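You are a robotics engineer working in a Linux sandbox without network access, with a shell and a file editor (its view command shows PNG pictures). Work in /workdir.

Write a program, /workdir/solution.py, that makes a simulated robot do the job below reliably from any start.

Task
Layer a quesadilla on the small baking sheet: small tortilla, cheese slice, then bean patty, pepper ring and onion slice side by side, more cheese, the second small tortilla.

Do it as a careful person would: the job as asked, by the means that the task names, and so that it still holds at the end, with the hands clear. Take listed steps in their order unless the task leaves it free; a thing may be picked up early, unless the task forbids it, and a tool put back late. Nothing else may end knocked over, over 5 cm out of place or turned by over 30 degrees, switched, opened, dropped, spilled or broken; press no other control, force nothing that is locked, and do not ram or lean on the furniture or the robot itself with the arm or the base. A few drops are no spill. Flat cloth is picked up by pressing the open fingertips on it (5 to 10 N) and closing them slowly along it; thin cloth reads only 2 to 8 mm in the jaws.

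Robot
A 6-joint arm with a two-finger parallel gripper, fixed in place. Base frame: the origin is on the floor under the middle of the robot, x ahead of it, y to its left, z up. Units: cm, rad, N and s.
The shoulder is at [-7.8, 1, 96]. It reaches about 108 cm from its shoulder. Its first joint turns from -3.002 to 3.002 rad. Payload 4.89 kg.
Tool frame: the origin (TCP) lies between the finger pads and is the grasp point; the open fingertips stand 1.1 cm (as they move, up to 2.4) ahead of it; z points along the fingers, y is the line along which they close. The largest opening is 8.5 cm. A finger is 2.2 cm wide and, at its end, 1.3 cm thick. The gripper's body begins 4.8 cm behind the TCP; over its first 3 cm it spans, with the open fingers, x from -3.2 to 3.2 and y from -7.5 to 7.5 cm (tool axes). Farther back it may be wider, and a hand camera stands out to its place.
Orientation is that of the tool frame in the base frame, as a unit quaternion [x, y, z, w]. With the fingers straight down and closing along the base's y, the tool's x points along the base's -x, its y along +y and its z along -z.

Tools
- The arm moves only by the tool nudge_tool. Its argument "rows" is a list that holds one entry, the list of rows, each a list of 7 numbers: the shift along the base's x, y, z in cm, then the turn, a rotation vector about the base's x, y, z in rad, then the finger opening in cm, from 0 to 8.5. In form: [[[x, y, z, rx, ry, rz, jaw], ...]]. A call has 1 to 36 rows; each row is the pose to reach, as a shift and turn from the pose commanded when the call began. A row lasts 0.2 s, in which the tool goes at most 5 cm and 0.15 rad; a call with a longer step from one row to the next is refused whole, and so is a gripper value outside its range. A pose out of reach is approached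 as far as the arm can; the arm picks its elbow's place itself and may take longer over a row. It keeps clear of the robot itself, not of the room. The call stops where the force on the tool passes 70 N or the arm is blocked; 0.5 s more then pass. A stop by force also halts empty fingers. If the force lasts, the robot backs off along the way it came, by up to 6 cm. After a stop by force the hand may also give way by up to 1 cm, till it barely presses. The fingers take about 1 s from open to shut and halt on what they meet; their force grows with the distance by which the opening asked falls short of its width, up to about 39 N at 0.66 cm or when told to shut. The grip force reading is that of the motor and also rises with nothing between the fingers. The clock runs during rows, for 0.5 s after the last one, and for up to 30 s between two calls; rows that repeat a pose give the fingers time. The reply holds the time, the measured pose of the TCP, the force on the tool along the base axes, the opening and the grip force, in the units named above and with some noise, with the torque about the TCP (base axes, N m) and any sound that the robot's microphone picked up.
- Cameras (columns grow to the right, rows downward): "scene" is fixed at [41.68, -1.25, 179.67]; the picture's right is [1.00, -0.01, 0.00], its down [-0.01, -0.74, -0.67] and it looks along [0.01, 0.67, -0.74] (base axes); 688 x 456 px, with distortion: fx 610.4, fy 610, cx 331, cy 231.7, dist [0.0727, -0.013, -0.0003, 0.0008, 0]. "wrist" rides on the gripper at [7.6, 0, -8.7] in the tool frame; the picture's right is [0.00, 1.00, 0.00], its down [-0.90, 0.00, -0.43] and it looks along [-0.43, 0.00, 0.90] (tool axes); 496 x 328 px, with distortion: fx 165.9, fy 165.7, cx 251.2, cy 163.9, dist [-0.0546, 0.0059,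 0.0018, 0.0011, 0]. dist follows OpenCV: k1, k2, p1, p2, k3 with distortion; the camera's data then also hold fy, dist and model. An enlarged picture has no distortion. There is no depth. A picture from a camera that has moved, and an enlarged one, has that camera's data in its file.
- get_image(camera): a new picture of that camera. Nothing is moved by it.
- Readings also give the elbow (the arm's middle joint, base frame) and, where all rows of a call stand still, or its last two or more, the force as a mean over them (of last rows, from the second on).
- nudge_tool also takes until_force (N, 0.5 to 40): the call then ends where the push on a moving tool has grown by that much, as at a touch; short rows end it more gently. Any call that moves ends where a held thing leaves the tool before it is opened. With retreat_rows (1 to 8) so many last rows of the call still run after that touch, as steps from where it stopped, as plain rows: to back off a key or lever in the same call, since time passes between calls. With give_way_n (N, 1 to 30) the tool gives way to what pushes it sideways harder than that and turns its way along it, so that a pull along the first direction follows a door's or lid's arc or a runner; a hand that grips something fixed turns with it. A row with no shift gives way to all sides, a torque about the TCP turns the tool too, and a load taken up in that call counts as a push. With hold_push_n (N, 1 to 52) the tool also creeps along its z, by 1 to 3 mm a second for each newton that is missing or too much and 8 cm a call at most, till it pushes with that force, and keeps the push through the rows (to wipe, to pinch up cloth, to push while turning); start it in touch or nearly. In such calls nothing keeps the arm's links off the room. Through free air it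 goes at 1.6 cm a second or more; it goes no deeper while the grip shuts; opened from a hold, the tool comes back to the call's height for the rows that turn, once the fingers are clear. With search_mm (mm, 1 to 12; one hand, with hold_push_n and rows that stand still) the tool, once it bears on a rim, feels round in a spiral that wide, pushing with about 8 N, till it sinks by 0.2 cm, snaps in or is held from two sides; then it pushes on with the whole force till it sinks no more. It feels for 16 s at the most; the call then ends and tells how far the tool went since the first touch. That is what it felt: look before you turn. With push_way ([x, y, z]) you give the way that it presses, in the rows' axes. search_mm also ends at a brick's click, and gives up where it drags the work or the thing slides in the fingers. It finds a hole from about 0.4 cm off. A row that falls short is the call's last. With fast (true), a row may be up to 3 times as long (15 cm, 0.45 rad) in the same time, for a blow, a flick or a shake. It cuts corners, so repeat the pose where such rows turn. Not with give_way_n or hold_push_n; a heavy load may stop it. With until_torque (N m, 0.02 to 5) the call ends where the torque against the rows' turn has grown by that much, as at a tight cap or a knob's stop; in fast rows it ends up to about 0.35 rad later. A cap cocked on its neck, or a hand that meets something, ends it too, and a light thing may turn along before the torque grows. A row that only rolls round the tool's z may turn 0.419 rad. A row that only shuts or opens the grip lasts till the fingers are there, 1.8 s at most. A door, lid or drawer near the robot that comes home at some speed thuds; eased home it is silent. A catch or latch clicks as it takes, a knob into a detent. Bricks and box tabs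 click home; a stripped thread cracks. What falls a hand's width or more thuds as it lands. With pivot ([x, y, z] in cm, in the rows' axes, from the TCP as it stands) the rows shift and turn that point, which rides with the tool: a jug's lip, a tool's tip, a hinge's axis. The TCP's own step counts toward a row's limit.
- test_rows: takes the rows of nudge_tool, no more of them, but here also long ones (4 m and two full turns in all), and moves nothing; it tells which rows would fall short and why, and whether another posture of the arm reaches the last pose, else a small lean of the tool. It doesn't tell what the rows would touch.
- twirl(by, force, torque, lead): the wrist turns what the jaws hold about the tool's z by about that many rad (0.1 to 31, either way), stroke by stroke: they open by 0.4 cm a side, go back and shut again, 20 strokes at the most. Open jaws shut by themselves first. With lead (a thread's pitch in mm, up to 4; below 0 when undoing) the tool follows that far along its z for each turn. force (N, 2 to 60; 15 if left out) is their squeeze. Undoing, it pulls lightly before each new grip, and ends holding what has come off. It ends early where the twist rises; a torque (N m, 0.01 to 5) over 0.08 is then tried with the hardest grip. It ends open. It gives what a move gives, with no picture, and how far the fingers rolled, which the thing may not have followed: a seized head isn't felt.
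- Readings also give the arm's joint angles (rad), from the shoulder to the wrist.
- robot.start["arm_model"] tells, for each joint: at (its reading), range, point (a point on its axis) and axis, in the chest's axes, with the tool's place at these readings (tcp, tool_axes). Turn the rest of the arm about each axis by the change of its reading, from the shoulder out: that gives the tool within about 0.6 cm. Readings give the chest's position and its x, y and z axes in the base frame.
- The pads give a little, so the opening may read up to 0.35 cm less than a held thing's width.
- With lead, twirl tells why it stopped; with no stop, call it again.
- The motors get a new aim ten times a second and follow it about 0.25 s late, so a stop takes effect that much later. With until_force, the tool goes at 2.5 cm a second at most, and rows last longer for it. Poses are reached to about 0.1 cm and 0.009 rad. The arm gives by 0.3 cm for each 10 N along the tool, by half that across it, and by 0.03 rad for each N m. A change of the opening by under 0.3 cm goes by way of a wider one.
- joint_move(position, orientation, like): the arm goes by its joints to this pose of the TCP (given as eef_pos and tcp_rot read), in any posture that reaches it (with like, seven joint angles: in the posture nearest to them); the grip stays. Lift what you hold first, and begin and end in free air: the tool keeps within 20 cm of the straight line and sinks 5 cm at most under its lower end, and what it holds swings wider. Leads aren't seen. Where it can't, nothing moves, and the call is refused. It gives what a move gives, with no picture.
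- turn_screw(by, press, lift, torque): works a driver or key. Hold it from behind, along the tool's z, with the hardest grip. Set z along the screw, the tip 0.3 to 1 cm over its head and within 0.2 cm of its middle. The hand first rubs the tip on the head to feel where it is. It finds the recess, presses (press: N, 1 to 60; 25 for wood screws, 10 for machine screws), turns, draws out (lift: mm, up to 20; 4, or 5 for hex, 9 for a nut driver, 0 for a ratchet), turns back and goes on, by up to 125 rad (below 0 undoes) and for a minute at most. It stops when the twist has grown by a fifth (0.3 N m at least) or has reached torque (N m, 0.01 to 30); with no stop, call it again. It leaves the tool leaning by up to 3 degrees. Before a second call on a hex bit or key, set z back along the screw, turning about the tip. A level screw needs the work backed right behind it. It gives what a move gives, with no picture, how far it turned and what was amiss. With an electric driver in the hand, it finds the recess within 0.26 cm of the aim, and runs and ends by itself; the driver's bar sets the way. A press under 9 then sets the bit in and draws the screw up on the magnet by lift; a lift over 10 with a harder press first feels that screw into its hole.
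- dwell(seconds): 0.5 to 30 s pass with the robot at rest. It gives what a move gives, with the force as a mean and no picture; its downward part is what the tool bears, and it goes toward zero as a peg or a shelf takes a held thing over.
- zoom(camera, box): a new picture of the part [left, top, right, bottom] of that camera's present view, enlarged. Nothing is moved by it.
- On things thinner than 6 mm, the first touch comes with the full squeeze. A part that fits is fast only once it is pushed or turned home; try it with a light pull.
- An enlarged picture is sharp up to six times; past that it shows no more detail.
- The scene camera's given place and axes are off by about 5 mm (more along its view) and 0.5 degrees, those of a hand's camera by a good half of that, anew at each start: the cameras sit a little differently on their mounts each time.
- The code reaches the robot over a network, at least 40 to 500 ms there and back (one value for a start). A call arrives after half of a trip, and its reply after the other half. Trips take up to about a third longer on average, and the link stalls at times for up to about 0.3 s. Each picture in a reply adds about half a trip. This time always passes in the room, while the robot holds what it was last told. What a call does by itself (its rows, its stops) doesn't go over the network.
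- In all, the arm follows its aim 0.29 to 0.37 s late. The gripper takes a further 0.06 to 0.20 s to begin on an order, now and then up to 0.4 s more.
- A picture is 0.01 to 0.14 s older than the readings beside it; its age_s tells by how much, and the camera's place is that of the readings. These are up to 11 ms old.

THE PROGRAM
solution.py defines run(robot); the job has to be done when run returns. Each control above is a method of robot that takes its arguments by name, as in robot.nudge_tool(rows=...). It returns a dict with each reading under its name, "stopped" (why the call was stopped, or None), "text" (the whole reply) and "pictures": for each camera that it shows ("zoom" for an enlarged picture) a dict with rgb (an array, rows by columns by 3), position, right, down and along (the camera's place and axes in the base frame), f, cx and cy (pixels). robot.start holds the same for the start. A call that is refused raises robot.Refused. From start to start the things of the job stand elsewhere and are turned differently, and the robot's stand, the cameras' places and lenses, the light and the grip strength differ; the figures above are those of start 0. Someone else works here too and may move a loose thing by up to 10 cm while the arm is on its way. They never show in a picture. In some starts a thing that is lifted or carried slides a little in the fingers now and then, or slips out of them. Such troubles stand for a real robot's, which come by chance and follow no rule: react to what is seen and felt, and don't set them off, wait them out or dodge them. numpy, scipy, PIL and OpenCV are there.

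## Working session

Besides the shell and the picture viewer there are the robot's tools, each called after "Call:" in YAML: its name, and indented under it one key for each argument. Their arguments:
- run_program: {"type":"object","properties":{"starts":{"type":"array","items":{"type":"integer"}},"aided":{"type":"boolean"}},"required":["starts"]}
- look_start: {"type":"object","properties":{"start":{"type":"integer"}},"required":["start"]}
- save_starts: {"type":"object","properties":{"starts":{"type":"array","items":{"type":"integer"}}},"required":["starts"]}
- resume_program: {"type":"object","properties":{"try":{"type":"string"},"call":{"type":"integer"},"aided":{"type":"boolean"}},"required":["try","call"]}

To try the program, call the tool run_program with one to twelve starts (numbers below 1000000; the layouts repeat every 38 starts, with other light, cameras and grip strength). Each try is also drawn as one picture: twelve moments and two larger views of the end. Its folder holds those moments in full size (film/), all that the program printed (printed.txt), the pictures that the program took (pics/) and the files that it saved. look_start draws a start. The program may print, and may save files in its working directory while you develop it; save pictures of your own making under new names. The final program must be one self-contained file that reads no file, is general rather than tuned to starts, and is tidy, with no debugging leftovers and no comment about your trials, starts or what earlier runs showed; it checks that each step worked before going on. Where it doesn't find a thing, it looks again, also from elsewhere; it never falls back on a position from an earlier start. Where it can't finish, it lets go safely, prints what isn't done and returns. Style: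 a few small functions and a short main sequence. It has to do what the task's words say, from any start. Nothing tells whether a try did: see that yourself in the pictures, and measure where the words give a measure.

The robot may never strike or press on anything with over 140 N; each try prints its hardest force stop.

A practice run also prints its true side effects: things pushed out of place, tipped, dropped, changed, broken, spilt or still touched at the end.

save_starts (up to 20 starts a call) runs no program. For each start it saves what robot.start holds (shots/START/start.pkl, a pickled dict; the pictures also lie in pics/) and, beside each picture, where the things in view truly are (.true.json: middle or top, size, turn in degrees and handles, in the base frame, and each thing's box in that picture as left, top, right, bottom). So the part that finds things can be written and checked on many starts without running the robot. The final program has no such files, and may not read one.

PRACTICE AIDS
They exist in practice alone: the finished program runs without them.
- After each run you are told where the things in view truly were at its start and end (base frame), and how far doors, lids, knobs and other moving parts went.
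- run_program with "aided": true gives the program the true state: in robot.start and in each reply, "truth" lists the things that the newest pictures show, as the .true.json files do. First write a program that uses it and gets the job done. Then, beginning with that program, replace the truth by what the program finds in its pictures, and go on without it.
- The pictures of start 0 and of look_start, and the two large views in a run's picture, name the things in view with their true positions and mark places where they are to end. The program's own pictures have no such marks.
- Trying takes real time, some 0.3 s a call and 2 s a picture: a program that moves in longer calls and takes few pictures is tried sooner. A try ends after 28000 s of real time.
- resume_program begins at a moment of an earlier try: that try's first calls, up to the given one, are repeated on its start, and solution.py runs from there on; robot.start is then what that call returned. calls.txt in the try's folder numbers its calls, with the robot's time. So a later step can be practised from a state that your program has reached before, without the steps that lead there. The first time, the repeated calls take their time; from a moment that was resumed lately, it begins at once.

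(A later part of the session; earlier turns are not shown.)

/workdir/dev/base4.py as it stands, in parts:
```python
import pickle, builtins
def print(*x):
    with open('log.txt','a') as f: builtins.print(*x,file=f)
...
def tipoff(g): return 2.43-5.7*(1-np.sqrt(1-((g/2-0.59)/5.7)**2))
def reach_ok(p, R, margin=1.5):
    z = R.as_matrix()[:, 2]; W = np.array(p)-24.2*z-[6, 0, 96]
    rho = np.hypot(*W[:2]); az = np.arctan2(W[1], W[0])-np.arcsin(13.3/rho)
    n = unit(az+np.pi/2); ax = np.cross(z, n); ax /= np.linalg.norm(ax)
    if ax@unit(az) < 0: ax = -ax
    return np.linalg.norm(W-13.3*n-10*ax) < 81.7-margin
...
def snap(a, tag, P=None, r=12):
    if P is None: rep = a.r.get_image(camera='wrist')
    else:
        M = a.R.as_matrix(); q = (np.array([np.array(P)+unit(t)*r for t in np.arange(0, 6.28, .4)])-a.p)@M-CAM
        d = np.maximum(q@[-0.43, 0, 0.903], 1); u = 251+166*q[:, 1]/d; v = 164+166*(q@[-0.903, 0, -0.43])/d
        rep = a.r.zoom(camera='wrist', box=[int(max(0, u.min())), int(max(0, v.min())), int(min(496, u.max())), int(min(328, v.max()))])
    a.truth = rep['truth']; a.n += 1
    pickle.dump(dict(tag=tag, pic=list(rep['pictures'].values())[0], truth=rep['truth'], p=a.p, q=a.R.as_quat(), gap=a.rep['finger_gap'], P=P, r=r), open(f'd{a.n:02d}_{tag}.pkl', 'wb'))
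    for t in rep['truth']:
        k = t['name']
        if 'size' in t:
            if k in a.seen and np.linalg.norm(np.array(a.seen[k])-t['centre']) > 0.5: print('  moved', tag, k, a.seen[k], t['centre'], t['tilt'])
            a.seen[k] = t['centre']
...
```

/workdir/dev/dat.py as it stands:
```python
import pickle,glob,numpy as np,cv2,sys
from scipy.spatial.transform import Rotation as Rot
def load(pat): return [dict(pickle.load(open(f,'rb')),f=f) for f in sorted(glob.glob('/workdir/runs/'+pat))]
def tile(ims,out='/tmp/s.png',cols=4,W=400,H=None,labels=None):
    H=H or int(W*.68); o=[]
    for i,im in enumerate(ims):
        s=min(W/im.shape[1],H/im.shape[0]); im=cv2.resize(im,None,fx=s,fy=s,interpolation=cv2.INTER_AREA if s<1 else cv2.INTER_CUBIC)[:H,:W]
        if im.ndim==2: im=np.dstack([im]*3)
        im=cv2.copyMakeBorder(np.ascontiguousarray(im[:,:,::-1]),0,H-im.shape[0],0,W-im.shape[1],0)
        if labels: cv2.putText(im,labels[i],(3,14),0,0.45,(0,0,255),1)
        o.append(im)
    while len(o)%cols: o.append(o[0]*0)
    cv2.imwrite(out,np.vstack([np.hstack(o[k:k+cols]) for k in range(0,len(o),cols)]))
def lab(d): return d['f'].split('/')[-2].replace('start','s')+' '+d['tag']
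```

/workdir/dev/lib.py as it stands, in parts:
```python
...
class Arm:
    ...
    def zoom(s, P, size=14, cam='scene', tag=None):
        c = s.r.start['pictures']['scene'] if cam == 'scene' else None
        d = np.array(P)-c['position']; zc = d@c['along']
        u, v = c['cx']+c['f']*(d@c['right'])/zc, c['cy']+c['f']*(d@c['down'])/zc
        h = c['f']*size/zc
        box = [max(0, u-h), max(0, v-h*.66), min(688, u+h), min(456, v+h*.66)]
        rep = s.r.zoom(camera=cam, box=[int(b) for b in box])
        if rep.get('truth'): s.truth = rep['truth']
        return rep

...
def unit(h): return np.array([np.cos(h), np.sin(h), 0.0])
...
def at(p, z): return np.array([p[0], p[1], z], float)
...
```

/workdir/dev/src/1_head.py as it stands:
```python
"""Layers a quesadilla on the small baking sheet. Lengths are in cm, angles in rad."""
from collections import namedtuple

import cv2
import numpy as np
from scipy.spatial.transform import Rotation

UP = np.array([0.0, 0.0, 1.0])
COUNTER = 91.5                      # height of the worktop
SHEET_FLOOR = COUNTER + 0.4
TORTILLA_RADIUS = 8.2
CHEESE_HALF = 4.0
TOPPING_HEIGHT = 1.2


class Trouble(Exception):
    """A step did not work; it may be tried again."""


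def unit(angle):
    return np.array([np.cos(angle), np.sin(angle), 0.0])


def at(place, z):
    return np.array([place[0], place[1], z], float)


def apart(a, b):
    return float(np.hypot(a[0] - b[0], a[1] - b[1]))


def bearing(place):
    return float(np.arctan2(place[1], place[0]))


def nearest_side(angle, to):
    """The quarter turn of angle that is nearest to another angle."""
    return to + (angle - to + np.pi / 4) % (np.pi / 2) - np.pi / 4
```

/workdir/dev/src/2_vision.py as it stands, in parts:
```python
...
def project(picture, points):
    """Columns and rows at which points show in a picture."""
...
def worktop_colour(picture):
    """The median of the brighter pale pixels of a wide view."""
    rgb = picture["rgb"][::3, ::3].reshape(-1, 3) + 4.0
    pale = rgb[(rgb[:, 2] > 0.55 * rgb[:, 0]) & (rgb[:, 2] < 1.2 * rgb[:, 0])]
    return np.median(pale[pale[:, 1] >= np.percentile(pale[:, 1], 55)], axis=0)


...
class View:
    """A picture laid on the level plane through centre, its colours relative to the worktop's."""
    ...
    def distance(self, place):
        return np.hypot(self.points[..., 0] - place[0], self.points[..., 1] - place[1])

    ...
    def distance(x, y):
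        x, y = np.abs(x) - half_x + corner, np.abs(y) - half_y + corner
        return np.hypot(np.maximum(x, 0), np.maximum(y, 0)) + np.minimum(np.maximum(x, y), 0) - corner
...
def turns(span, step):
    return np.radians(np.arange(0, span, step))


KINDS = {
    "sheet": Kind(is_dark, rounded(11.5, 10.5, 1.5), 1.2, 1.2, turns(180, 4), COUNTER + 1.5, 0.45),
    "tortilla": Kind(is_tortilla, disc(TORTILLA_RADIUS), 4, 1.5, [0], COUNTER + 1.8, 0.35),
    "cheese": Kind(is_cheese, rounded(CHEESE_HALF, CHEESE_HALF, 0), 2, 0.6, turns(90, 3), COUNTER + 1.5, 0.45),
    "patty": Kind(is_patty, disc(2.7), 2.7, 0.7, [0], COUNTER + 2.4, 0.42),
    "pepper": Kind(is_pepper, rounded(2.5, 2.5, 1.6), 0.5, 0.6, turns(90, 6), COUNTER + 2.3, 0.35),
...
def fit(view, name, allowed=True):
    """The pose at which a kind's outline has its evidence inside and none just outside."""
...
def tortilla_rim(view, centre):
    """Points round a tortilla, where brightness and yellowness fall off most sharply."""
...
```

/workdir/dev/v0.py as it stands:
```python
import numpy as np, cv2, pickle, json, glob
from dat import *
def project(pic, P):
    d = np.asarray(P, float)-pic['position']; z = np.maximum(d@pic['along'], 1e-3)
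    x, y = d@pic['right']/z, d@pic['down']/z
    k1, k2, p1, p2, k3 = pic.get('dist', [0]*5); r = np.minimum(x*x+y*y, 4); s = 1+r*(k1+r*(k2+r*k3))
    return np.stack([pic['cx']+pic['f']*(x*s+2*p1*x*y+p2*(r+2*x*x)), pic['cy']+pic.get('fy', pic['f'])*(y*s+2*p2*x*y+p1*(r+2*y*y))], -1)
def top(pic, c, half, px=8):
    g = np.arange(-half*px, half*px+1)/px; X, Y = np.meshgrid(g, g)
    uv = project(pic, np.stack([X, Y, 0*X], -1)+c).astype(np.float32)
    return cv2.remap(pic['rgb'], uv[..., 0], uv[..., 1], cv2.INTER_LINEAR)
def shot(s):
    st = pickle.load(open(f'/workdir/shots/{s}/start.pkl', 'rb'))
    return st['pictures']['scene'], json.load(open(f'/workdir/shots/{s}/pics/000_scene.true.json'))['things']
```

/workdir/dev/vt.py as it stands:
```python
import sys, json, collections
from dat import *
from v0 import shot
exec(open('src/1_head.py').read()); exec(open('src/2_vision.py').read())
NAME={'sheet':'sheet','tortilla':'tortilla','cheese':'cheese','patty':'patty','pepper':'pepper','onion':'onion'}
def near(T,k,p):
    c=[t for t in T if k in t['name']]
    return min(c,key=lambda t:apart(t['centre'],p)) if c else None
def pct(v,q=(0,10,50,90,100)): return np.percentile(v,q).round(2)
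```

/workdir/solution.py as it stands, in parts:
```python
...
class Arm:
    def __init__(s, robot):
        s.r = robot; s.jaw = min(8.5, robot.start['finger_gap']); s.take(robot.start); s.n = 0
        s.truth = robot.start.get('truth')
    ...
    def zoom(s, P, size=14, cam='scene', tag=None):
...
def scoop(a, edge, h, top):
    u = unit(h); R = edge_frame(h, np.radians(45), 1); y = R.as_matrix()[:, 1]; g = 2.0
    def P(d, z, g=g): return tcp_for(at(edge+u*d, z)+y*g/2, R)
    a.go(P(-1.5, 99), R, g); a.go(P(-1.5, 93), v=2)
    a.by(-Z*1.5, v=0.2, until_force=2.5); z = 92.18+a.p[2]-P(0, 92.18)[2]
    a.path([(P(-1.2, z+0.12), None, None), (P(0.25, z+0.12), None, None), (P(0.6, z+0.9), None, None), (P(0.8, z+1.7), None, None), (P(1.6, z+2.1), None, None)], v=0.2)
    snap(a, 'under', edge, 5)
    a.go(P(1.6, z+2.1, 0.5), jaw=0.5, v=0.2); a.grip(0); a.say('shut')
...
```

View /workdir/start0/pics/000_scene.png

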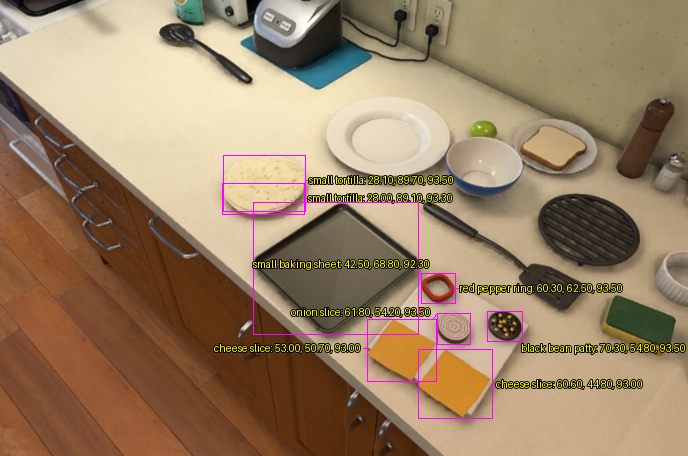

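```bash
cd /workdir; ls runs | tail -40; ls runs/017_start*/ | head -80; cat dev/note.txt; cat runs/020_start*/calls.txt | head -50
```

```text
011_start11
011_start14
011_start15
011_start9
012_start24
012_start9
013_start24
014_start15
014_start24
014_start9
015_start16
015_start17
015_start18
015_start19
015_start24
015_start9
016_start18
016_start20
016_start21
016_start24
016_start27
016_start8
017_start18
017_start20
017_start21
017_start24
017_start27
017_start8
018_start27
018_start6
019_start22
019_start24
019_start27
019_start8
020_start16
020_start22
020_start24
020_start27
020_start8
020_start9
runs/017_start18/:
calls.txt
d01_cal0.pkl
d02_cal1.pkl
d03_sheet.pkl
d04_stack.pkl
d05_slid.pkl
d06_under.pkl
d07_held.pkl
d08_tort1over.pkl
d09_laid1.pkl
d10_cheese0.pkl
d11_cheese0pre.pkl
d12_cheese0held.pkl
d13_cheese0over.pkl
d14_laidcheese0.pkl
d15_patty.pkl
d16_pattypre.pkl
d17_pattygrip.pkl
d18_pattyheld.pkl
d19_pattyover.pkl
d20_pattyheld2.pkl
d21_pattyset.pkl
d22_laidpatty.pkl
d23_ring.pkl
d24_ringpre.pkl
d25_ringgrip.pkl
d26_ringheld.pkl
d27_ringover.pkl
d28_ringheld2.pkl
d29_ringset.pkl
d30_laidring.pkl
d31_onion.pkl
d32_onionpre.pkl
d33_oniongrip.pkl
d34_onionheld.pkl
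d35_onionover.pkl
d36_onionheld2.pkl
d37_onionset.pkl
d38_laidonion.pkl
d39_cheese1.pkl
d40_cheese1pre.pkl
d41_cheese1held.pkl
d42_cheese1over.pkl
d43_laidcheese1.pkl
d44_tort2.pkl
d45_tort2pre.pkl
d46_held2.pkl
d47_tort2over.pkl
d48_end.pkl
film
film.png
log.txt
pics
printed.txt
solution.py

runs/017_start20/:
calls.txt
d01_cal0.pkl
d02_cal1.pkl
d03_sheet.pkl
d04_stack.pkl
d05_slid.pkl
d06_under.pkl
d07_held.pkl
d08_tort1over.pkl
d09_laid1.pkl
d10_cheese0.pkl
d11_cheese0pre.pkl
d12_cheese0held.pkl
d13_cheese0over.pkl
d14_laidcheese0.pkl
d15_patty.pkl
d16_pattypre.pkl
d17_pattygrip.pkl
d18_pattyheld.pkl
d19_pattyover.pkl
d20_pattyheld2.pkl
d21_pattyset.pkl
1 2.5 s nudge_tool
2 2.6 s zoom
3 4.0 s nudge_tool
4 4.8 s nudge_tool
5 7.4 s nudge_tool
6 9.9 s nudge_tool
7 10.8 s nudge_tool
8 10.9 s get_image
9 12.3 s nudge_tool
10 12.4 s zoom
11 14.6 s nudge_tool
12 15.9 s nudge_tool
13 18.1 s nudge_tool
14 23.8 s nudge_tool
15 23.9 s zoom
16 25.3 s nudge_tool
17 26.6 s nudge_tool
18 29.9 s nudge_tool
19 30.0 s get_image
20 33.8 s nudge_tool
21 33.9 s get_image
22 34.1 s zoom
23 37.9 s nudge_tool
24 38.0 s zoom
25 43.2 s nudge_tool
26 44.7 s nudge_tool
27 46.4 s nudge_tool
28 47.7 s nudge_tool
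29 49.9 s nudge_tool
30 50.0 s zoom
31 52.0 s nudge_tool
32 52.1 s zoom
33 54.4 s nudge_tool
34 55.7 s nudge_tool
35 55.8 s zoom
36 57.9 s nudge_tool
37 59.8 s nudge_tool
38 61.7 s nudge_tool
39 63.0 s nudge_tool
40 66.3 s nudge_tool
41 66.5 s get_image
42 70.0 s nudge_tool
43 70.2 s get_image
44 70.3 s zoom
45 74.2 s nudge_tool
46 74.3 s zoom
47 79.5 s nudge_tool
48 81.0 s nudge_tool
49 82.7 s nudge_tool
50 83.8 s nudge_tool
```

```bash
cd /workdir/dev; cat > /tmp/a.py <<'E'
from dat import *
D=load('017_start20/d*.pkl')
tile([d['pic']['rgb'] for d in D],cols=8,W=230,labels=[d['tag'] for d in D])
E
python - < /tmp/a.py
```

```text
(no output)
```

View /tmp/s.png

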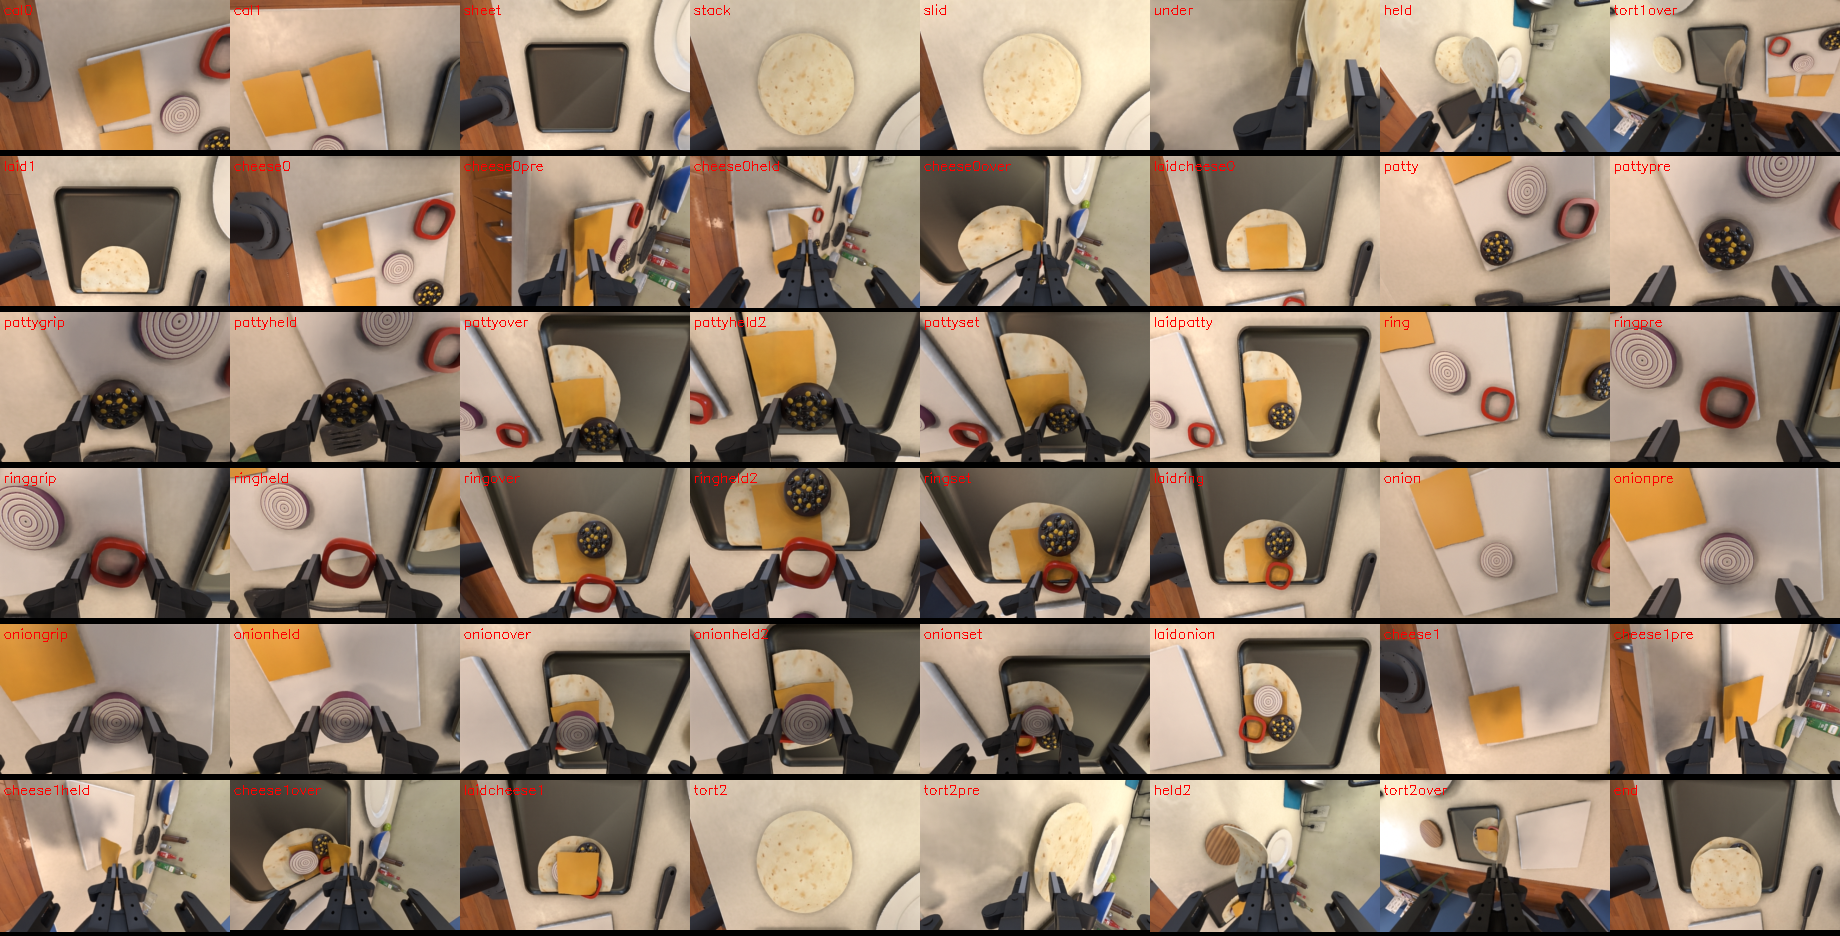

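```bash
cd /workdir/dev; cat > /tmp/a.py <<'E'
exec(open('vt.py').read())
src=open('lib.py').read()+open('base4.py').read().replace('def print','def _print')
ns={}; exec(src,ns)
import inspect; 
print(inspect.getsource(shot))
reach_ok=ns['reach_ok']
def hand(yaw, lean=0.0, towards=0.0):
    return Rotation.from_rotvec(-lean * unit(towards + np.pi / 2)) * Rotation.from_euler("z", yaw) * Rotation.from_quat([0, 1, 0, 0])
for s in range(38):
    st=pickle.load(open(f'/workdir/shots/{s}/start.pkl','rb'))
    T=json.load(open(glob.glob(f'/workdir/shots/{s}/pics/*scene.true.json')[0]))
    T=T['things'] if isinstance(T,dict) else T
    sh=near(T,'sheet',[0,0]); S=np.array(sh['centre']); H=np.radians(sh['yaw']+90)
    def need(P,yaw,tow):
        for l in np.arange(0,.8,.02):
            R=hand(yaw,l,tow)
            if reach_ok(at(P,98)-R.apply([0,0,2]),R): return int(np.degrees(l))
    o=[]
    for k in ['patty','ring','onion']:
        P=near(T,k,[0,0])['centre']; o.append((need(P,bearing(P),bearing(P)),need(P,bearing(P)+.78,bearing(P)+.78)))
    p=st['pictures']['scene']; hit=np.array(p['position'])+np.array(p['along'])*(91.5-p['position'][2])/p['along'][2]
    print(s,round(np.hypot(*S[:2])),round(np.degrees(H)),round(np.degrees(bearing(S))),'sheet lean',need(S+3*unit(H),H,H),o,(hit-S).round()[:2],np.round(st['tcp_rot'],2))
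E
python - < /tmp/a.py; cat /workdir/runs/0{15,17,19,20}_*/log.txt | grep -E '^(shut|in|lift|laid|hang|over|set|down) ' | sed -E 's/^([a-z]+) .*ff [-0-9.]+ /\1 /' | sort | uniq -c
```

```text
def shot(s):
    st = pickle.load(open(f'/workdir/shots/{s}/start.pkl', 'rb'))
    return st['pictures']['scene'], json.load(open(f'/workdir/shots/{s}/pics/000_scene.true.json'))['things']

0 81 42 58 sheet lean 0 [(0, 0), (0, 0), (0, 0)] [0. 9.] [-0.  1.  0.  0.]
1 67 45 55 sheet lean 0 [(0, 0), (0, 0), (0, 0)] [-1.  4.] [0. 1. 0. 0.]
2 71 45 49 sheet lean 0 [(0, 0), (0, 0), (0, 0)] [-11. -19.] [0. 1. 0. 0.]
3 68 38 58 sheet lean 0 [(0, 0), (0, 0), (0, 0)] [-13. -11.] [0. 1. 0. 0.]
4 74 39 58 sheet lean 0 [(0, 0), (0, 0), (0, 0)] [ -3. -20.] [0. 1. 0. 0.]
5 77 45 45 sheet lean 0 [(2, 3), (0, 0), (0, 0)] [ -7. -12.] [0. 1. 0. 0.]
6 75 45 49 sheet lean 0 [(0, 0), (0, 0), (0, 0)] [-12.   3.] [0. 1. 0. 0.]
7 70 48 58 sheet lean 0 [(0, 0), (0, 0), (0, 0)] [ -7. -16.] [0. 1. 0. 0.]
8 84 43 55 sheet lean 0 [(0, 0), (2, 3), (0, 0)] [ -8. -18.] [0. 1. 0. 0.]
9 66 43 52 sheet lean 0 [(0, 0), (0, 0), (0, 0)] [-4.  9.] [0. 1. 0. 0.]
10 73 46 44 sheet lean 0 [(0, 0), (0, 0), (0, 0)] [-10. -12.] [0. 1. 0. 0.]
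11 72 40 48 sheet lean 0 [(0, 0), (0, 0), (0, 0)] [-13. -15.] [-0.  1.  0.  0.]
12 73 49 44 sheet lean 0 [(0, 0), (0, 0), (0, 0)] [  5. -20.] [0. 1. 0. 0.]
13 71 43 53 sheet lean 0 [(0, 0), (0, 0), (0, 0)] [ -7. -12.] [0. 1. 0. 0.]
14 75 55 61 sheet lean 0 [(0, 0), (0, 0), (0, 0)] [ -1. -20.] [0. 1. 0. 0.]
15 77 50 49 sheet lean 0 [(0, 0), (0, 0), (0, 0)] [  3. -20.] [-0.  1.  0.  0.]
16 80 48 52 sheet lean 0 [(0, 0), (0, 0), (0, 0)] [-11. -15.] [0. 1. 0. 0.]
17 77 50 53 sheet lean 0 [(0, 0), (0, 0), (0, 0)] [  9. -18.] [0. 1. 0. 0.]
18 79 48 53 sheet lean 0 [(0, 0), (1, 2), (0, 0)] [-10. -26.] [-0.  1.  0.  0.]
19 77 58 53 sheet lean 0 [(0, 0), (0, 0), (0, 0)] [ -9. -14.] [0. 1. 0. 0.]
20 74 44 58 sheet lean 0 [(0, 0), (0, 0), (0, 0)] [  3. -22.] [0. 1. 0. 0.]
21 73 42 58 sheet lean 0 [(0, 0), (0, 0), (0, 0)] [  8. -18.] [0. 1. 0. 0.]
22 76 46 52 sheet lean 0 [(0, 0), (0, 0), (0, 0)] [1. 7.] [0. 1. 0. 0.]
23 76 43 54 sheet lean 0 [(0, 0), (0, 0), (0, 0)] [ -6. -21.] [0. 1. 0. 0.]
24 64 42 44 sheet lean 0 [(0, 0), (0, 0), (0, 0)] [-6. 11.] [0. 1. 0. 0.]
25 70 51 52 sheet lean 0 [(0, 0), (0, 0), (0, 0)] [  2. -20.] [0. 1. 0. 0.]
26 71 56 53 sheet lean 0 [(0, 0), (0, 0), (0, 0)] [ -4. -13.] [0. 1. 0. 0.]
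27 84 44 54 sheet lean 0 [(1, 2), (0, 0), (0, 0)] [ -4. -24.] [0. 1. 0. 0.]
28 76 43 57 sheet lean 0 [(0, 0), (0, 0), (0, 0)] [-11. -23.] [-0.  1.  0.  0.]
29 70 53 49 sheet lean 0 [(0, 0), (0, 0), (0, 0)] [-9. -2.] [-0.  1.  0.  0.]
30 81 47 44 sheet lean 0 [(10, 14), (3, 4), (0, 0)] [-7.  8.] [0. 1. 0. 0.]
31 71 40 50 sheet lean 0 [(0, 0), (0, 0), (0, 0)] [-10. -13.] [0. 1. 0. 0.]
32 80 56 59 sheet lean 0 [(0, 0), (0, 0), (0, 0)] [  2. -20.] [-0.  1.  0.  0.]
33 76 49 47 sheet lean 0 [(0, 0), (0, 0), (0, 0)] [  3. -19.] [-0.  1.  0.  0.]
34 81 47 45 sheet lean 0 [(9, 11), (0, 0), (0, 0)] [-14. -30.] [0. 1. 0. 0.]
35 83 42 47 sheet lean 0 [(0, 0), (0, 0), (0, 0)] [-13. -15.] [-0.  1.  0.  0.]
36 64 47 49 sheet lean 0 [(0, 0), (0, 0), (0, 0)] [ -9. -13.] [0. 1. 0. 0.]
37 78 49 44 sheet lean 0 [(0, 0), (0, 0), (0, 0)] [-17. -14.] [-0.  1.  0.  0.]
     36 down None
     32 hang None
     46 in None
     68 laid None
    104 lift None
     24 over None
     36 set None
     68 shut None
```

```bash
cd /workdir/runs; for k in shut lift hang laid; do echo $k; cat 0{15,17,19,20}_*/log.txt | grep -E "^$k " | sed -E 's/.*gap ([-0-9.]+) ff ([-0-9.]+).*/\1/' | sort -n | tr '\n' ' '; echo; done; grep -h -i "fall short\|falls short\|out of reach" */log.txt */printed.txt | cut -c1-400 | sort | uniq -c | sort -rn | head -8
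```

```text
shut
0.0 0.06 0.07 0.1 0.11 0.13 0.13 0.13 0.15 0.15 0.15 0.15 0.15 0.15 0.16 0.16 0.16 0.17 0.17 0.17 0.17 0.18 0.18 0.18 0.18 0.18 0.18 0.19 0.19 0.19 0.19 0.19 0.19 0.19 0.2 0.2 0.2 0.2 0.2 0.2 0.2 0.21 0.21 0.21 0.21 0.21 0.21 0.22 0.22 0.22 0.23 0.23 0.24 0.24 0.24 0.25 0.25 0.25 0.26 0.27 0.28 0.29 0.31 0.32 0.33 0.34 0.35 0.35 
lift
0.0 0.04 0.07 0.07 0.08 0.11 0.12 0.12 0.12 0.13 0.13 0.13 0.13 0.14 0.14 0.15 0.16 0.16 0.16 0.16 0.17 0.17 0.17 0.17 0.17 0.18 0.18 0.18 0.18 0.18 0.18 0.19 0.19 0.19 0.19 0.19 0.2 0.2 0.2 0.2 0.2 0.21 0.21 0.21 0.21 0.22 0.22 0.23 0.23 0.24 0.24 0.24 0.24 0.25 0.25 0.25 0.25 0.26 0.27 0.27 0.28 0.29 0.31 0.32 0.33 0.34 0.35 0.35 4.91 4.92 4.92 4.94 4.94 4.94 4.95 4.95 4.97 4.98 4.98 5.02 5.11 5.13 5.13 5.15 5.15 5.17 5.17 5.19 5.21 5.22 5.22 5.22 5.25 5.31 5.35 5.38 5.38 5.38 5.39 5.39 5.4 5.4 5.41 5.5 
hang
0.0 0.11 0.11 0.12 0.12 0.14 0.16 0.17 0.17 0.18 0.18 0.19 0.19 0.2 0.2 0.2 0.2 0.21 0.22 0.22 0.24 0.24 0.25 0.25 0.25 0.26 0.27 0.28 0.28 0.29 0.34 0.34 
laid
0.0 0.1 0.12 0.12 0.12 0.13 0.13 0.13 0.13 0.14 0.14 0.14 0.14 0.15 0.15 0.16 0.16 0.16 0.16 0.17 0.17 0.17 0.17 0.18 0.18 0.18 0.18 0.18 0.19 0.19 0.19 0.19 0.19 0.2 0.2 0.2 0.2 0.2 0.2 0.2 0.2 0.21 0.21 0.21 0.21 0.21 0.23 0.23 0.23 0.24 0.24 0.24 0.24 0.25 0.25 0.25 0.25 0.26 0.26 0.27 0.28 0.28 0.28 0.28 0.29 0.34 0.34 0.35 
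      1 {'stopped': None, 'text': 'would fall short: row 1 (row 1: joint 3 at its end (1 is at the shoulder); short by 23.3 cm and 0.0 rad; no clear posture reaches the last pose from here)', 'would fall short': 'row 1 (row 1: joint 3 at its end (1 is at the shoulder); short by 23.3 cm and 0.0 rad; no clear posture reaches the last pose from here)', 'truth': [{'name': 'small tortilla', 'centre': [40.5, 69
      1 {'stopped': None, 'text': 'would fall short: row 1 (row 1: joint 3 at its end (1 is at the shoulder); short by 13.1 cm and 0.0 rad; no clear posture reaches the last pose from here)', 'would fall short': 'row 1 (row 1: joint 3 at its end (1 is at the shoulder); short by 13.1 cm and 0.0 rad; no clear posture reaches the last pose from here)', 'truth': [{'name': 'small tortilla', 'centre': [28.0, 89
```

```bash
cd /workdir/dev; cat > /tmp/a.py <<'E'
exec(open('vt.py').read())
import time
res=collections.defaultdict(list)
for s in range(38):
    p,T=shot(s)
    p={k:(np.array(v) if k in('position','right','down','along') else v) for k,v in p.items()}
    w=worktop_colour(p)
    hit=p['position']+p['along']*(93-p['position'][2])/p['along'][2]
    t=time.time()
    V=View(p,w,hit,50); f=fit(V,'sheet',V.distance((0,0))<100)
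    e=apart(f.place,near(T,'sheet',f.place)['centre']); res['sheet'].append((s,round(e,1),round(f.quality,2)))
    for k in ['tortilla','cheese','patty','pepper','onion']:
        V=View(p,w,at(f.place,KINDS[k].top),50); g=fit(V,k,(V.distance(f.place)<42)&(V.distance((0,0))<100))
        tt=near(T,k,g.place); res[k].append((s,round(apart(g.place,tt['centre']),1),round(g.quality,2)))
        res['d'+k].append(max(apart(t['centre'],near(T,'sheet',f.place)['centre']) for t in T if k in t['name']))
print(time.time()-t)
for k,v in res.items():
    if k[0]=='d': print(k,pct(v)); continue
    print(k,'bad',[x for x in v if x[1]>4],'q good',pct([x[2] for x in v if x[1]<=4]))
E
python - < /tmp/a.py
```

```text
10.86908745765686
sheet bad [] q good [0.53 0.57 0.64 0.74 0.79]
tortilla bad [(8, 5.3, 0.41)] q good [0.35 0.46 0.67 0.76 0.84]
dtortilla [20.98 21.58 23.22 26.41 27.58]
cheese bad [] q good [0.77 0.8  0.9  0.93 0.94]
dcheese [27.08 28.43 30.58 33.55 35.85]
patty bad [] q good [0.38 0.42 0.67 0.73 0.77]
dpatty [30.06 30.77 33.51 35.15 37.  ]
pepper bad [] q good [0.19 0.53 0.76 0.87 0.9 ]
dpepper [17.68 18.59 21.84 24.46 25.54]
onion bad [(4, 54.3, 0.1), (12, 56.8, 0.11), (14, 62.8, 0.1), (15, 61.3, 0.1), (16, 19.5, 0.03), (17, 66.2, 0.1), (21, 64.8, 0.1), (25, 64.8, 0.1), (27, 55.8, 0.1), (32, 60.1, 0.1), (33, 61.6, 0.1)] q good [0.1  0.17 0.47 0.78 0.88]
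donion [22.71 24.08 26.14 27.48 30.22]
```

```bash
cd /workdir/dev; cat > src/3_arm.py <<'E'


# ---------------------------------------------------------------- moving

OPEN = 8.5
CLEAR = COUNTER + 12                # the TCP travels at this height or higher
Pose = namedtuple("Pose", "position rotation jaw", defaults=(None, None, None))


def hand(yaw, lean=0.0, towards=0.0):
    """Fingers down and closing across yaw, their tips leant towards a bearing."""
    return (Rotation.from_rotvec(-lean * unit(towards + np.pi / 2))
            * Rotation.from_rotvec(yaw * UP) * Rotation.from_quat([0, 1, 0, 0]))


def slanted(heading, lean):
    """Fingers leant along a heading, one above the other."""
    return hand(heading - np.pi / 2, lean, heading)


def tips_at(point, rotation, jaw=None):
    """The pose that puts the middle of the fingertips at a point."""
    ahead = np.interp(jaw or 0, [2, 5.4, 7.2, OPEN], [2.4, 2.03, 1.55, 1.1])
    return Pose(point - rotation.apply([0, 0, ahead]), rotation, jaw)


class Arm:
    def __init__(self, robot):
        self.robot = robot
        self.read(robot.start)
        self.jaw = min(self.gap, OPEN)
        self.holding = False
        self.home = Pose(self.position, self.rotation, OPEN)

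    def read(self, reply):
        self.position = np.array(reply["eef_pos"], float)
        self.rotation = Rotation.from_quat(reply["tcp_rot"])
        self.gap = reply["finger_gap"]

    def rows(self, poses):
        return [[[*(pose.position - self.position).tolist(),
                  *(pose.rotation * self.rotation.inv()).as_rotvec().tolist(),
                  float(np.clip(pose.jaw, 0, OPEN))] for pose in poses]]

    def steps(self, poses, step):
        last = Pose(self.position, self.rotation, self.jaw)
        for pose in poses:
            pose = Pose(*(old if new is None else new for old, new in zip(last, pose)))
            shift, turn = pose.position - last.position, (pose.rotation * last.rotation.inv()).as_rotvec()
            count = 1 + int(max(np.linalg.norm(shift) / step, np.linalg.norm(turn) / 0.12))
            for part in np.arange(1, count + 1) / count:
                yield Pose(last.position + part * shift, Rotation.from_rotvec(part * turn) * last.rotation,
                           last.jaw + part * (pose.jaw - last.jaw))
            last = pose

    def follow(self, *poses, step=4.0, **options):
        """Goes straight from pose to pose. Returns why it stopped short, if it did."""
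        steps = list(self.steps(poses, step))
        for first in range(0, len(steps), 36):
            part = steps[first:first + 36]
            reply = self.robot.nudge_tool(rows=self.rows(part), **options)
            self.read(reply)
            self.jaw = part[-1].jaw
            if reply["stopped"]:
                return reply["stopped"]
        return None

    def move(self, *poses, **options):
        stopped = self.follow(*poses, **options)
        if stopped:
            raise Trouble(stopped)

    def shift(self, by, jaw=None, **options):
        self.move(Pose(self.position + by, jaw=jaw), **options)

    def touch_down(self, depth, force, step=0.2):
        if not self.follow(Pose(self.position - depth * UP), step=step, until_force=force):
            raise Trouble("the fingertips touched nothing")

    def least_lean(self, pose_at):
        """The most upright of a family of poses that is within reach with room to spare."""
        for lean in np.arange(0, 0.7, 0.06):
            pose = pose_at(lean)
            beyond = pose._replace(position=pose.position + 1.5 * unit(bearing(pose.position)))
            if not self.robot.test_rows(rows=self.rows([beyond])).get("would fall short"):
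                return pose
        raise Trouble("it is out of reach")

    def let_go(self):
        """Sets down what is held, opens and rises."""
        if self.holding and self.gap > 0.05:
            self.follow(Pose(at(self.position, COUNTER)), step=0.4, until_force=2)
        self.holding = False
        self.follow(Pose(self.position + 0.5 * UP, jaw=max(self.jaw, min(self.gap + 1.5, OPEN))), step=0.2)
        self.follow(Pose(self.position - self.rotation.apply([0, 0, 3])), step=1)
        self.follow(Pose(at(self.position, max(self.position[2], CLEAR))))


# ---------------------------------------------------------------- finding

GAZE = np.array([-0.12, 0, 0.993])  # in tool axes: a line of sight that passes clear of the fingers


class Eyes:
    def __init__(self, arm):
        self.arm = arm
        lens, back = arm.robot.start["pictures"]["wrist"], arm.rotation.inv()
        self.lens = dict(lens, position=back.apply(lens["position"] - arm.position),
                         **{axis: back.apply(lens[axis]) for axis in ("right", "down", "along")})
        self.offset = np.zeros(3)
        self.white = None
        self.heading = 0.0
        self.places = {}

    def view(self, centre, half):
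        """What the hand's camera sees round a point from where it is."""
        robot, rotation = self.arm.robot, self.arm.rotation
        if self.white is None:
            self.white = worktop_colour(robot.get_image(camera="wrist")["pictures"]["wrist"])
        ring = centre + half * np.array([unit(angle) for angle in turns(360, 15)])
        column, row = project(self.lens, rotation.inv().apply(ring - self.arm.position))
        rows, columns = self.lens["rgb"].shape[:2]
        box = np.clip([column.min(), row.min(), column.max(), row.max()], 0, [columns, rows] * 2)
        picture = robot.zoom(camera="wrist", box=[int(side) for side in box])["pictures"]["zoom"]
        picture = dict(picture, position=picture["position"] + rotation.apply(self.offset))
        return View(picture, self.white, centre, half + 2)

    def look(self, centre, half=12, turn=0.0):
        """Brings the hand's camera over a point and gives its view."""
        def pose_at(lean):
            rotation = hand(self.heading - np.pi / 2 + turn, lean, bearing(centre))
            return Pose(centre - rotation.apply(2 * half * GAZE + self.lens["position"]), rotation, OPEN)
        self.arm.move(self.arm.least_lean(pose_at))
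        return self.view(centre, half)

    def overview(self, picture, name, allowed):
        """Where the room's camera shows a kind of thing."""
        position, along, top = np.asarray(picture["position"]), np.asarray(picture["along"]), KINDS[name].top
        centre = self.places.get("sheet", position + along * (top - position[2]) / along[2])
        view = View(picture, worktop_colour(picture), at(centre, top), 50)
        found = fit(view, name, allowed(view) & (view.distance(centre) < 45) & (view.distance((0, 0)) < 102))
        return [found.place] if found.quality > 0.7 * KINDS[name].least else []

    def guesses(self, name, allowed):
        """Places to look: where it last was, where other things were, anew from the room's camera, all along."""
        robot = self.arm.robot
        if name in self.places:
            yield self.places[name]
        else:
            yield from self.overview(robot.start["pictures"]["scene"], name, allowed)
        yield from [place for other, place in reversed(self.places.items()) if other != name]
        self.arm.move(self.arm.home)
        yield from self.overview(robot.get_image(camera="scene")["pictures"]["scene"], name, allowed)
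        if "sheet" in self.places:
            for left in 13 * np.array([-1, -2, -3, 0, 1, 2, 3]):
                for ahead in (-7, 7):
                    yield self.places["sheet"] + ahead * unit(self.heading) + left * unit(self.heading + np.pi / 2)

    def find(self, name, allowed=lambda view: True):
        """Locates a thing with the hand's camera right above it."""
        kind = KINDS[name]
        for guess in self.guesses(name, allowed):
            for _ in range(3):
                view = self.look(at(guess, kind.top), 18 if name == "sheet" else 12)
                found = fit(view, name, allowed(view))
                if found.quality > kind.least and apart(found.place, guess) < 2.5:
                    self.places[name] = found.place
                    return found
                if found.quality < 0.6 * kind.least or apart(found.place, guess) < 1:
                    break
                guess = found.place
        raise Trouble(f"the {name} is nowhere to be seen")

    def calibrate(self):
        """Finds how far the hand's camera sits off its given place, from two turned views of a cheese slice."""
        for _ in range(3):
            first, before = self.find("cheese").place, self.arm.rotation
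            view = self.look(first, turn=np.pi / 2)
            second = fit(view, "cheese", view.distance(first) < 2.5)
            change = (before.as_matrix() - self.arm.rotation.as_matrix())[:2, :2]
            if second.quality > KINDS["cheese"].least and apart(second.place, first) < 1.5:
                self.offset[:2] = np.linalg.solve(change, (second.place - first)[:2])
                return
        raise Trouble("two views of the cheese disagree")
E
cat > src/4_job.py <<'E'


# ---------------------------------------------------------------- handling flat things

SLANT = np.radians(45)
Flat = namedtuple("Flat", "scoop lift drape")
# scoop: the lower fingertip's depth under the edge, its height over the worktop, and the opening.
# lift: steps ahead and up. drape: the fingertips ahead of the target's middle and over the sheet's floor.
TORTILLA = Flat(scoop=[(0.25, 0.1, 2), (0.6, 0.9, 2), (0.8, 1.7, 2), (1.6, 2.1, 2), (1.6, 2.1, 0.5)],
                lift=[(1, 4), (5, 18)],
                drape=[(14.7, 17.5), (14.2, 15.5), (10.2, 14.7), (6.2, 13.6), (2.2, 11.6), (-1.3, 7.8), (-6.1, 2.6)])
CHEESE = Flat(scoop=[(0.9, 0.1, 2.2), (0.9, 0.8, 0.6)],
              lift=[(0.5, 3), (2, 10)],
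              drape=[(2.8, 10.0), (2.8, 7.7), (2.1, 6.0), (-2.7, 1.6)])


def drag(arm, place, way, heading):
    """Slides the top layer along with a light fingertip."""
    rotation = slanted(heading, np.radians(20))
    arm.move(tips_at(at(place, COUNTER + 6), rotation, 0.4), tips_at(at(place, COUNTER + 3.1), rotation))
    arm.touch_down(3.5, 1.5, step=0.1)
    arm.shift(way, step=0.2, hold_push_n=2, push_way=[0, 0, -1])
    arm.shift(5 * UP)


def take_by_edge(arm, flat, edge, heading):
    """Slips one finger under an overhanging edge, shuts the other on it and lifts."""
    ahead, rotation = unit(heading), slanted(heading, SLANT)
    gap = flat.scoop[0][2]

    def lower_tip(depth, z, jaw):
        return tips_at(at(edge + depth * ahead, z) + rotation.apply([0, jaw / 2, 0]), rotation, jaw)

    arm.move(lower_tip(-1.5, COUNTER + 7.5, gap))
    arm.move(lower_tip(-1.5, COUNTER + 1.5, gap), step=2, until_force=8)
    arm.touch_down(1.5, 2.5)
    floor = arm.position[2] - lower_tip(0, 0, gap).position[2]
    path = [lower_tip(depth, floor + height, jaw) for depth, height, jaw in [(-1.2, 0.1, gap), *flat.scoop]]
    arm.follow(*path[:2], step=0.2, until_force=4)
    arm.move(*path[2:], step=0.2)
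    arm.move(Pose(jaw=0))
    shut = arm.gap
    arm.holding = True
    arm.move(*[Pose(arm.position + forward * ahead + up * UP) for forward, up in flat.lift], step=1.5)
    if max(shut, arm.gap) < 0.06:
        raise Trouble("the fingers shut on nothing")


def drape(arm, flat, centre, heading, raised=0.0):
    """Lets a hanging thing down far edge first, drawing it flat towards the robot."""
    ahead, rotation = unit(heading), slanted(heading, SLANT)
    path = [tips_at(at(centre + forward * ahead, SHEET_FLOOR + raised + up), rotation) for forward, up in flat.drape]
    arm.move(path[0], step=2)
    arm.move(*path[1:], step=0.8)
    arm.holding = False
    arm.shift(0.45 * (ahead + UP), jaw=1.5, step=0.2)
    arm.shift(0.8 * UP - 2.2 * ahead, step=0.5)
    arm.shift(8 * UP)


# ---------------------------------------------------------------- the layers

Topping = namedtuple("Topping", "width ahead left turn")
TOPPINGS = {"patty": Topping(5.4, 2.4, 3.1, 0), "pepper": Topping(5.0, 2.4, -3.1, -np.pi / 2),
            "onion": Topping(5.2, -2.9, 0, 0)}


class Cook:
    def __init__(self, robot):
        self.arm = Arm(robot)
        self.eyes = Eyes(self.arm)
        self.heading = None
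        self.middle = None

    def prepare(self):
        self.eyes.heading = np.pi / 2
        sheet = self.eyes.find("sheet")
        self.heading = self.eyes.heading = nearest_side(sheet.angle, bearing(sheet.place))
        self.eyes.calibrate()
        self.middle = self.eyes.find("sheet").place

    def off_stack(self, view):
        return view.distance(self.middle) > 7

    def inspect(self, name, z, target, within):
        """Checks that a layer lies where it should."""
        view = self.eyes.look(at(self.middle, z), 13)
        found = fit(view, name, view.distance(target) < within)
        if found.quality < KINDS[name].least:
            raise Trouble(f"the {name} does not lie in its place")
        return found, view

    def tortilla_edge(self, place):
        """The middle of a tortilla's edge nearest to the robot."""
        ahead = unit(self.heading)
        rim = tortilla_rim(self.eyes.view(place, 12), place)
        centre = rim.mean(axis=0)
        return centre + ahead * np.sort((rim - centre) @ ahead)[:7].mean()

    def bottom_tortilla(self):
        ahead = unit(self.heading)
        place = self.eyes.find("tortilla", self.off_stack).place
        lower_edge = self.tortilla_edge(place)
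        edge, short = lower_edge, 1.75
        for _ in range(4):
            drag(self.arm, edge + 5.5 * ahead, -short * ahead, self.heading)
            edge = self.tortilla_edge(self.eyes.find("tortilla", self.off_stack).place)
            short = 1.05 - (lower_edge - edge) @ ahead
            if abs(short) < 0.3:
                break
        else:
            raise Trouble("the top tortilla does not slide")
        take_by_edge(self.arm, TORTILLA, edge, self.heading)
        drape(self.arm, TORTILLA, self.middle, self.heading)
        found, view = self.inspect("tortilla", SHEET_FLOOR + 0.2, self.middle, 3)
        self.middle = tortilla_rim(view, found.place).mean(axis=0)

    def cheese(self, raised):
        found = self.eyes.find("cheese", self.off_stack)
        heading = nearest_side(found.angle, self.heading)
        take_by_edge(self.arm, CHEESE, found.place - CHEESE_HALF * unit(heading), heading)
        drape(self.arm, CHEESE, self.middle, self.heading, raised)
        found, _ = self.inspect("cheese", SHEET_FLOOR + 0.4 + raised, self.middle, 2.5)
        return found.place

    def first_cheese(self):
        self.middle = self.cheese(0)

    def second_cheese(self):
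        self.cheese(TOPPING_HEIGHT + 0.2)

    def topping(self, name):
        arm, topping = self.arm, TOPPINGS[name]
        found = self.eyes.find(name)
        yaw = nearest_side(found.angle, bearing(found.place)) if name == "pepper" else bearing(found.place)
        over = arm.least_lean(lambda lean: tips_at(found.place + 4 * UP, hand(yaw, lean, yaw), 7.2))
        arm.move(over)
        arm.shift(-3.5 * UP, step=1, until_force=5)
        arm.touch_down(3.5, 2.5)
        foot = at(found.place, arm.position[2] + min(arm.rotation.apply([[1.1, 0, 1.55], [-1.1, 0, 1.55]])[:, 2]))
        arm.shift(0.7 * UP, step=0.4)
        check = fit(self.eyes.view(foot + TOPPING_HEIGHT * UP, 7), name)
        arm.move(Pose(jaw=topping.width - 0.55))
        if arm.gap < topping.width - 0.45:
            raise Trouble("the fingers shut on nothing")
        arm.holding = True
        turn = Rotation.from_rotvec((self.heading + topping.turn - yaw) * UP)
        spot = self.middle + topping.ahead * unit(self.heading) + topping.left * unit(self.heading + np.pi / 2)
        down = Pose(at(spot, SHEET_FLOOR + 1.1) + turn.apply(arm.position - foot), turn * arm.rotation)
        arm.shift(4 * UP, step=1.5)
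        arm.move(down._replace(position=down.position + 4 * UP), step=3)
        arm.move(down, step=1)
        arm.holding = False
        arm.move(Pose(jaw=topping.width + 0.9))
        arm.shift(5 * UP, step=1.5)
        self.inspect(name, SHEET_FLOOR + 0.4 + TOPPING_HEIGHT, spot, 1.5)

    def top_tortilla(self):
        edge = self.tortilla_edge(self.eyes.find("tortilla", self.off_stack).place)
        take_by_edge(self.arm, TORTILLA, edge + 0.3 * unit(self.heading), self.heading)
        drape(self.arm, TORTILLA, self.middle, self.heading, 0.2)
        self.inspect("tortilla", SHEET_FLOOR + 1, self.middle, 3)


def persist(arm, step):
    """Tries a step until it has worked."""
    for _ in range(4):
        try:
            step()
            return True
        except (Trouble, arm.robot.Refused) as trouble:
            print("Trouble:", trouble)
            arm.let_go()
    return False


def run(robot):
    cook = Cook(robot)
    steps = [("finding the baking sheet", cook.prepare),
             ("bottom tortilla", cook.bottom_tortilla),
             ("first cheese slice", cook.first_cheese),
             ("bean patty", lambda: cook.topping("patty")),
             ("pepper ring", lambda: cook.topping("pepper")),
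             ("onion slice", lambda: cook.topping("onion")),
             ("second cheese slice", cook.second_cheese),
             ("top tortilla", cook.top_tortilla)]
    while steps and persist(cook.arm, steps[0][1]):
        steps.pop(0)
    cook.arm.follow(cook.arm.home)
    print("Not done: " + ", ".join(name for name, _ in steps) if steps else "The quesadilla is layered.")
E
cat > debug.py <<'E'


# ---- development logging
import pickle as _pk, sys as _sys, builtins as _b, traceback as _tb
_n = [0]; _truth = [None]; _calls = [0]
def _log(*x):
    with open('log.txt', 'a') as f: _b.print(*x, file=f)
def print(*x):
    _log('PRINT', *x); _b.print(*[str(y)[:150] for y in x])
def _who():
    return '<'.join(f.name for f in reversed(_tb.extract_stack()[:-2]) if f.name not in ('run', '_run', '<lambda>', 'persist', '<module>', 'move', 'follow', 'shift'))[:60]
class _Robot:
    def __init__(s, r): s._r = r; s.start = r.start; s.Refused = r.Refused
    def __getattr__(s, k):
        f = getattr(s._r, k)
        def g(**kw):
            rep = f(**kw); _calls[0] += 1
            if rep.get('truth'): _truth[0] = rep['truth']
            if 'eef_pos' in rep:
                _log(f'#{_calls[0]}', _who()[:34], 't', rep['time'], rep['eef_pos'], 'F', rep['contact_force'], 'gap', rep['finger_gap'], rep['finger_force'], (rep['stopped'] or '')[:160], rep.get('sound', '') or '')
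            return rep
        return g
_View = View.__init__
def _vinit(s, picture, white, centre, half):
    _View(s, picture, white, centre, half); _n[0] += 1; s.n = _n[0]
    if half < 40: _pk.dump(dict(tag=_who(), pic=picture, white=white, centre=centre, half=half, truth=_truth[0], call=_calls[0]), open(f'v{s.n:03d}.pkl', 'wb'))
View.__init__ = _vinit
_fit = fit
def fit(view, name, *a, **k):
    f = _fit(view, name, *a, **k); e = ''
    T = [t for t in (_truth[0] or []) if name in t['name']]
    if T and f.place is not None:
        t = min(T, key=lambda t: apart(t['centre'], f.place)); e = f"err {np.round(f.place - t['centre'], 2)}"
    _log(f'  FIT v{view.n}', _who()[:34], name, np.round(f.place, 2), round(np.degrees(f.angle)), 'q', round(f.quality, 2), e)
    return f
_run = run
def run(robot):
    _run(_Robot(robot))
E
cat > mk.sh <<'E'
#!/bin/bash
cd /workdir/dev
if [ "$1" = final ]; then cat src/*.py > /workdir/solution.py; else cat src/*.py debug.py "$@" > /workdir/solution.py; fi
python -c "import ast;ast.parse(open('/workdir/solution.py').read())"; wc -l /workdir/solution.py
E
./mk.sh; python --version
```

```text
620 /workdir/solution.py
Python 3.13.15
```

Call:
run_program:
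  starts: [38]
  aided: true

```text
start 38: the program ran to its end; ended at 293 s after 168 calls; force stops 0; side effects: none; picture: runs/021_start38/film.png
truly, at the start (base frame, cm): small tortilla middle [28.0, 89.1, 93.3]; small tortilla middle [28.2, 89.6, 93.5]; cheese slice middle [53.0, 50.7, 93.0]; cheese slice middle [60.6, 44.8, 93.0]; red pepper ring middle [60.3, 62.5, 93.5], turned -18.0 degrees; onion slice middle [61.9, 54.2, 93.5], turned -38.0 degrees; black bean patty middle [70.3, 54.7, 93.5], turned -38.0 degrees; small baking sheet middle [42.6, 68.8, 92.3], turned -48.0 degrees
truly, at the end (base frame, cm): small tortilla middle [41.2, 68.8, 93.4]; small tortilla middle [41.2, 68.7, 92.0]; red pepper ring middle [45.3, 67.6, 92.9], turned -97.0 degrees; small baking sheet middle [42.6, 68.8, 92.3], turned -48.0 degrees
The quesadilla is layered.
```

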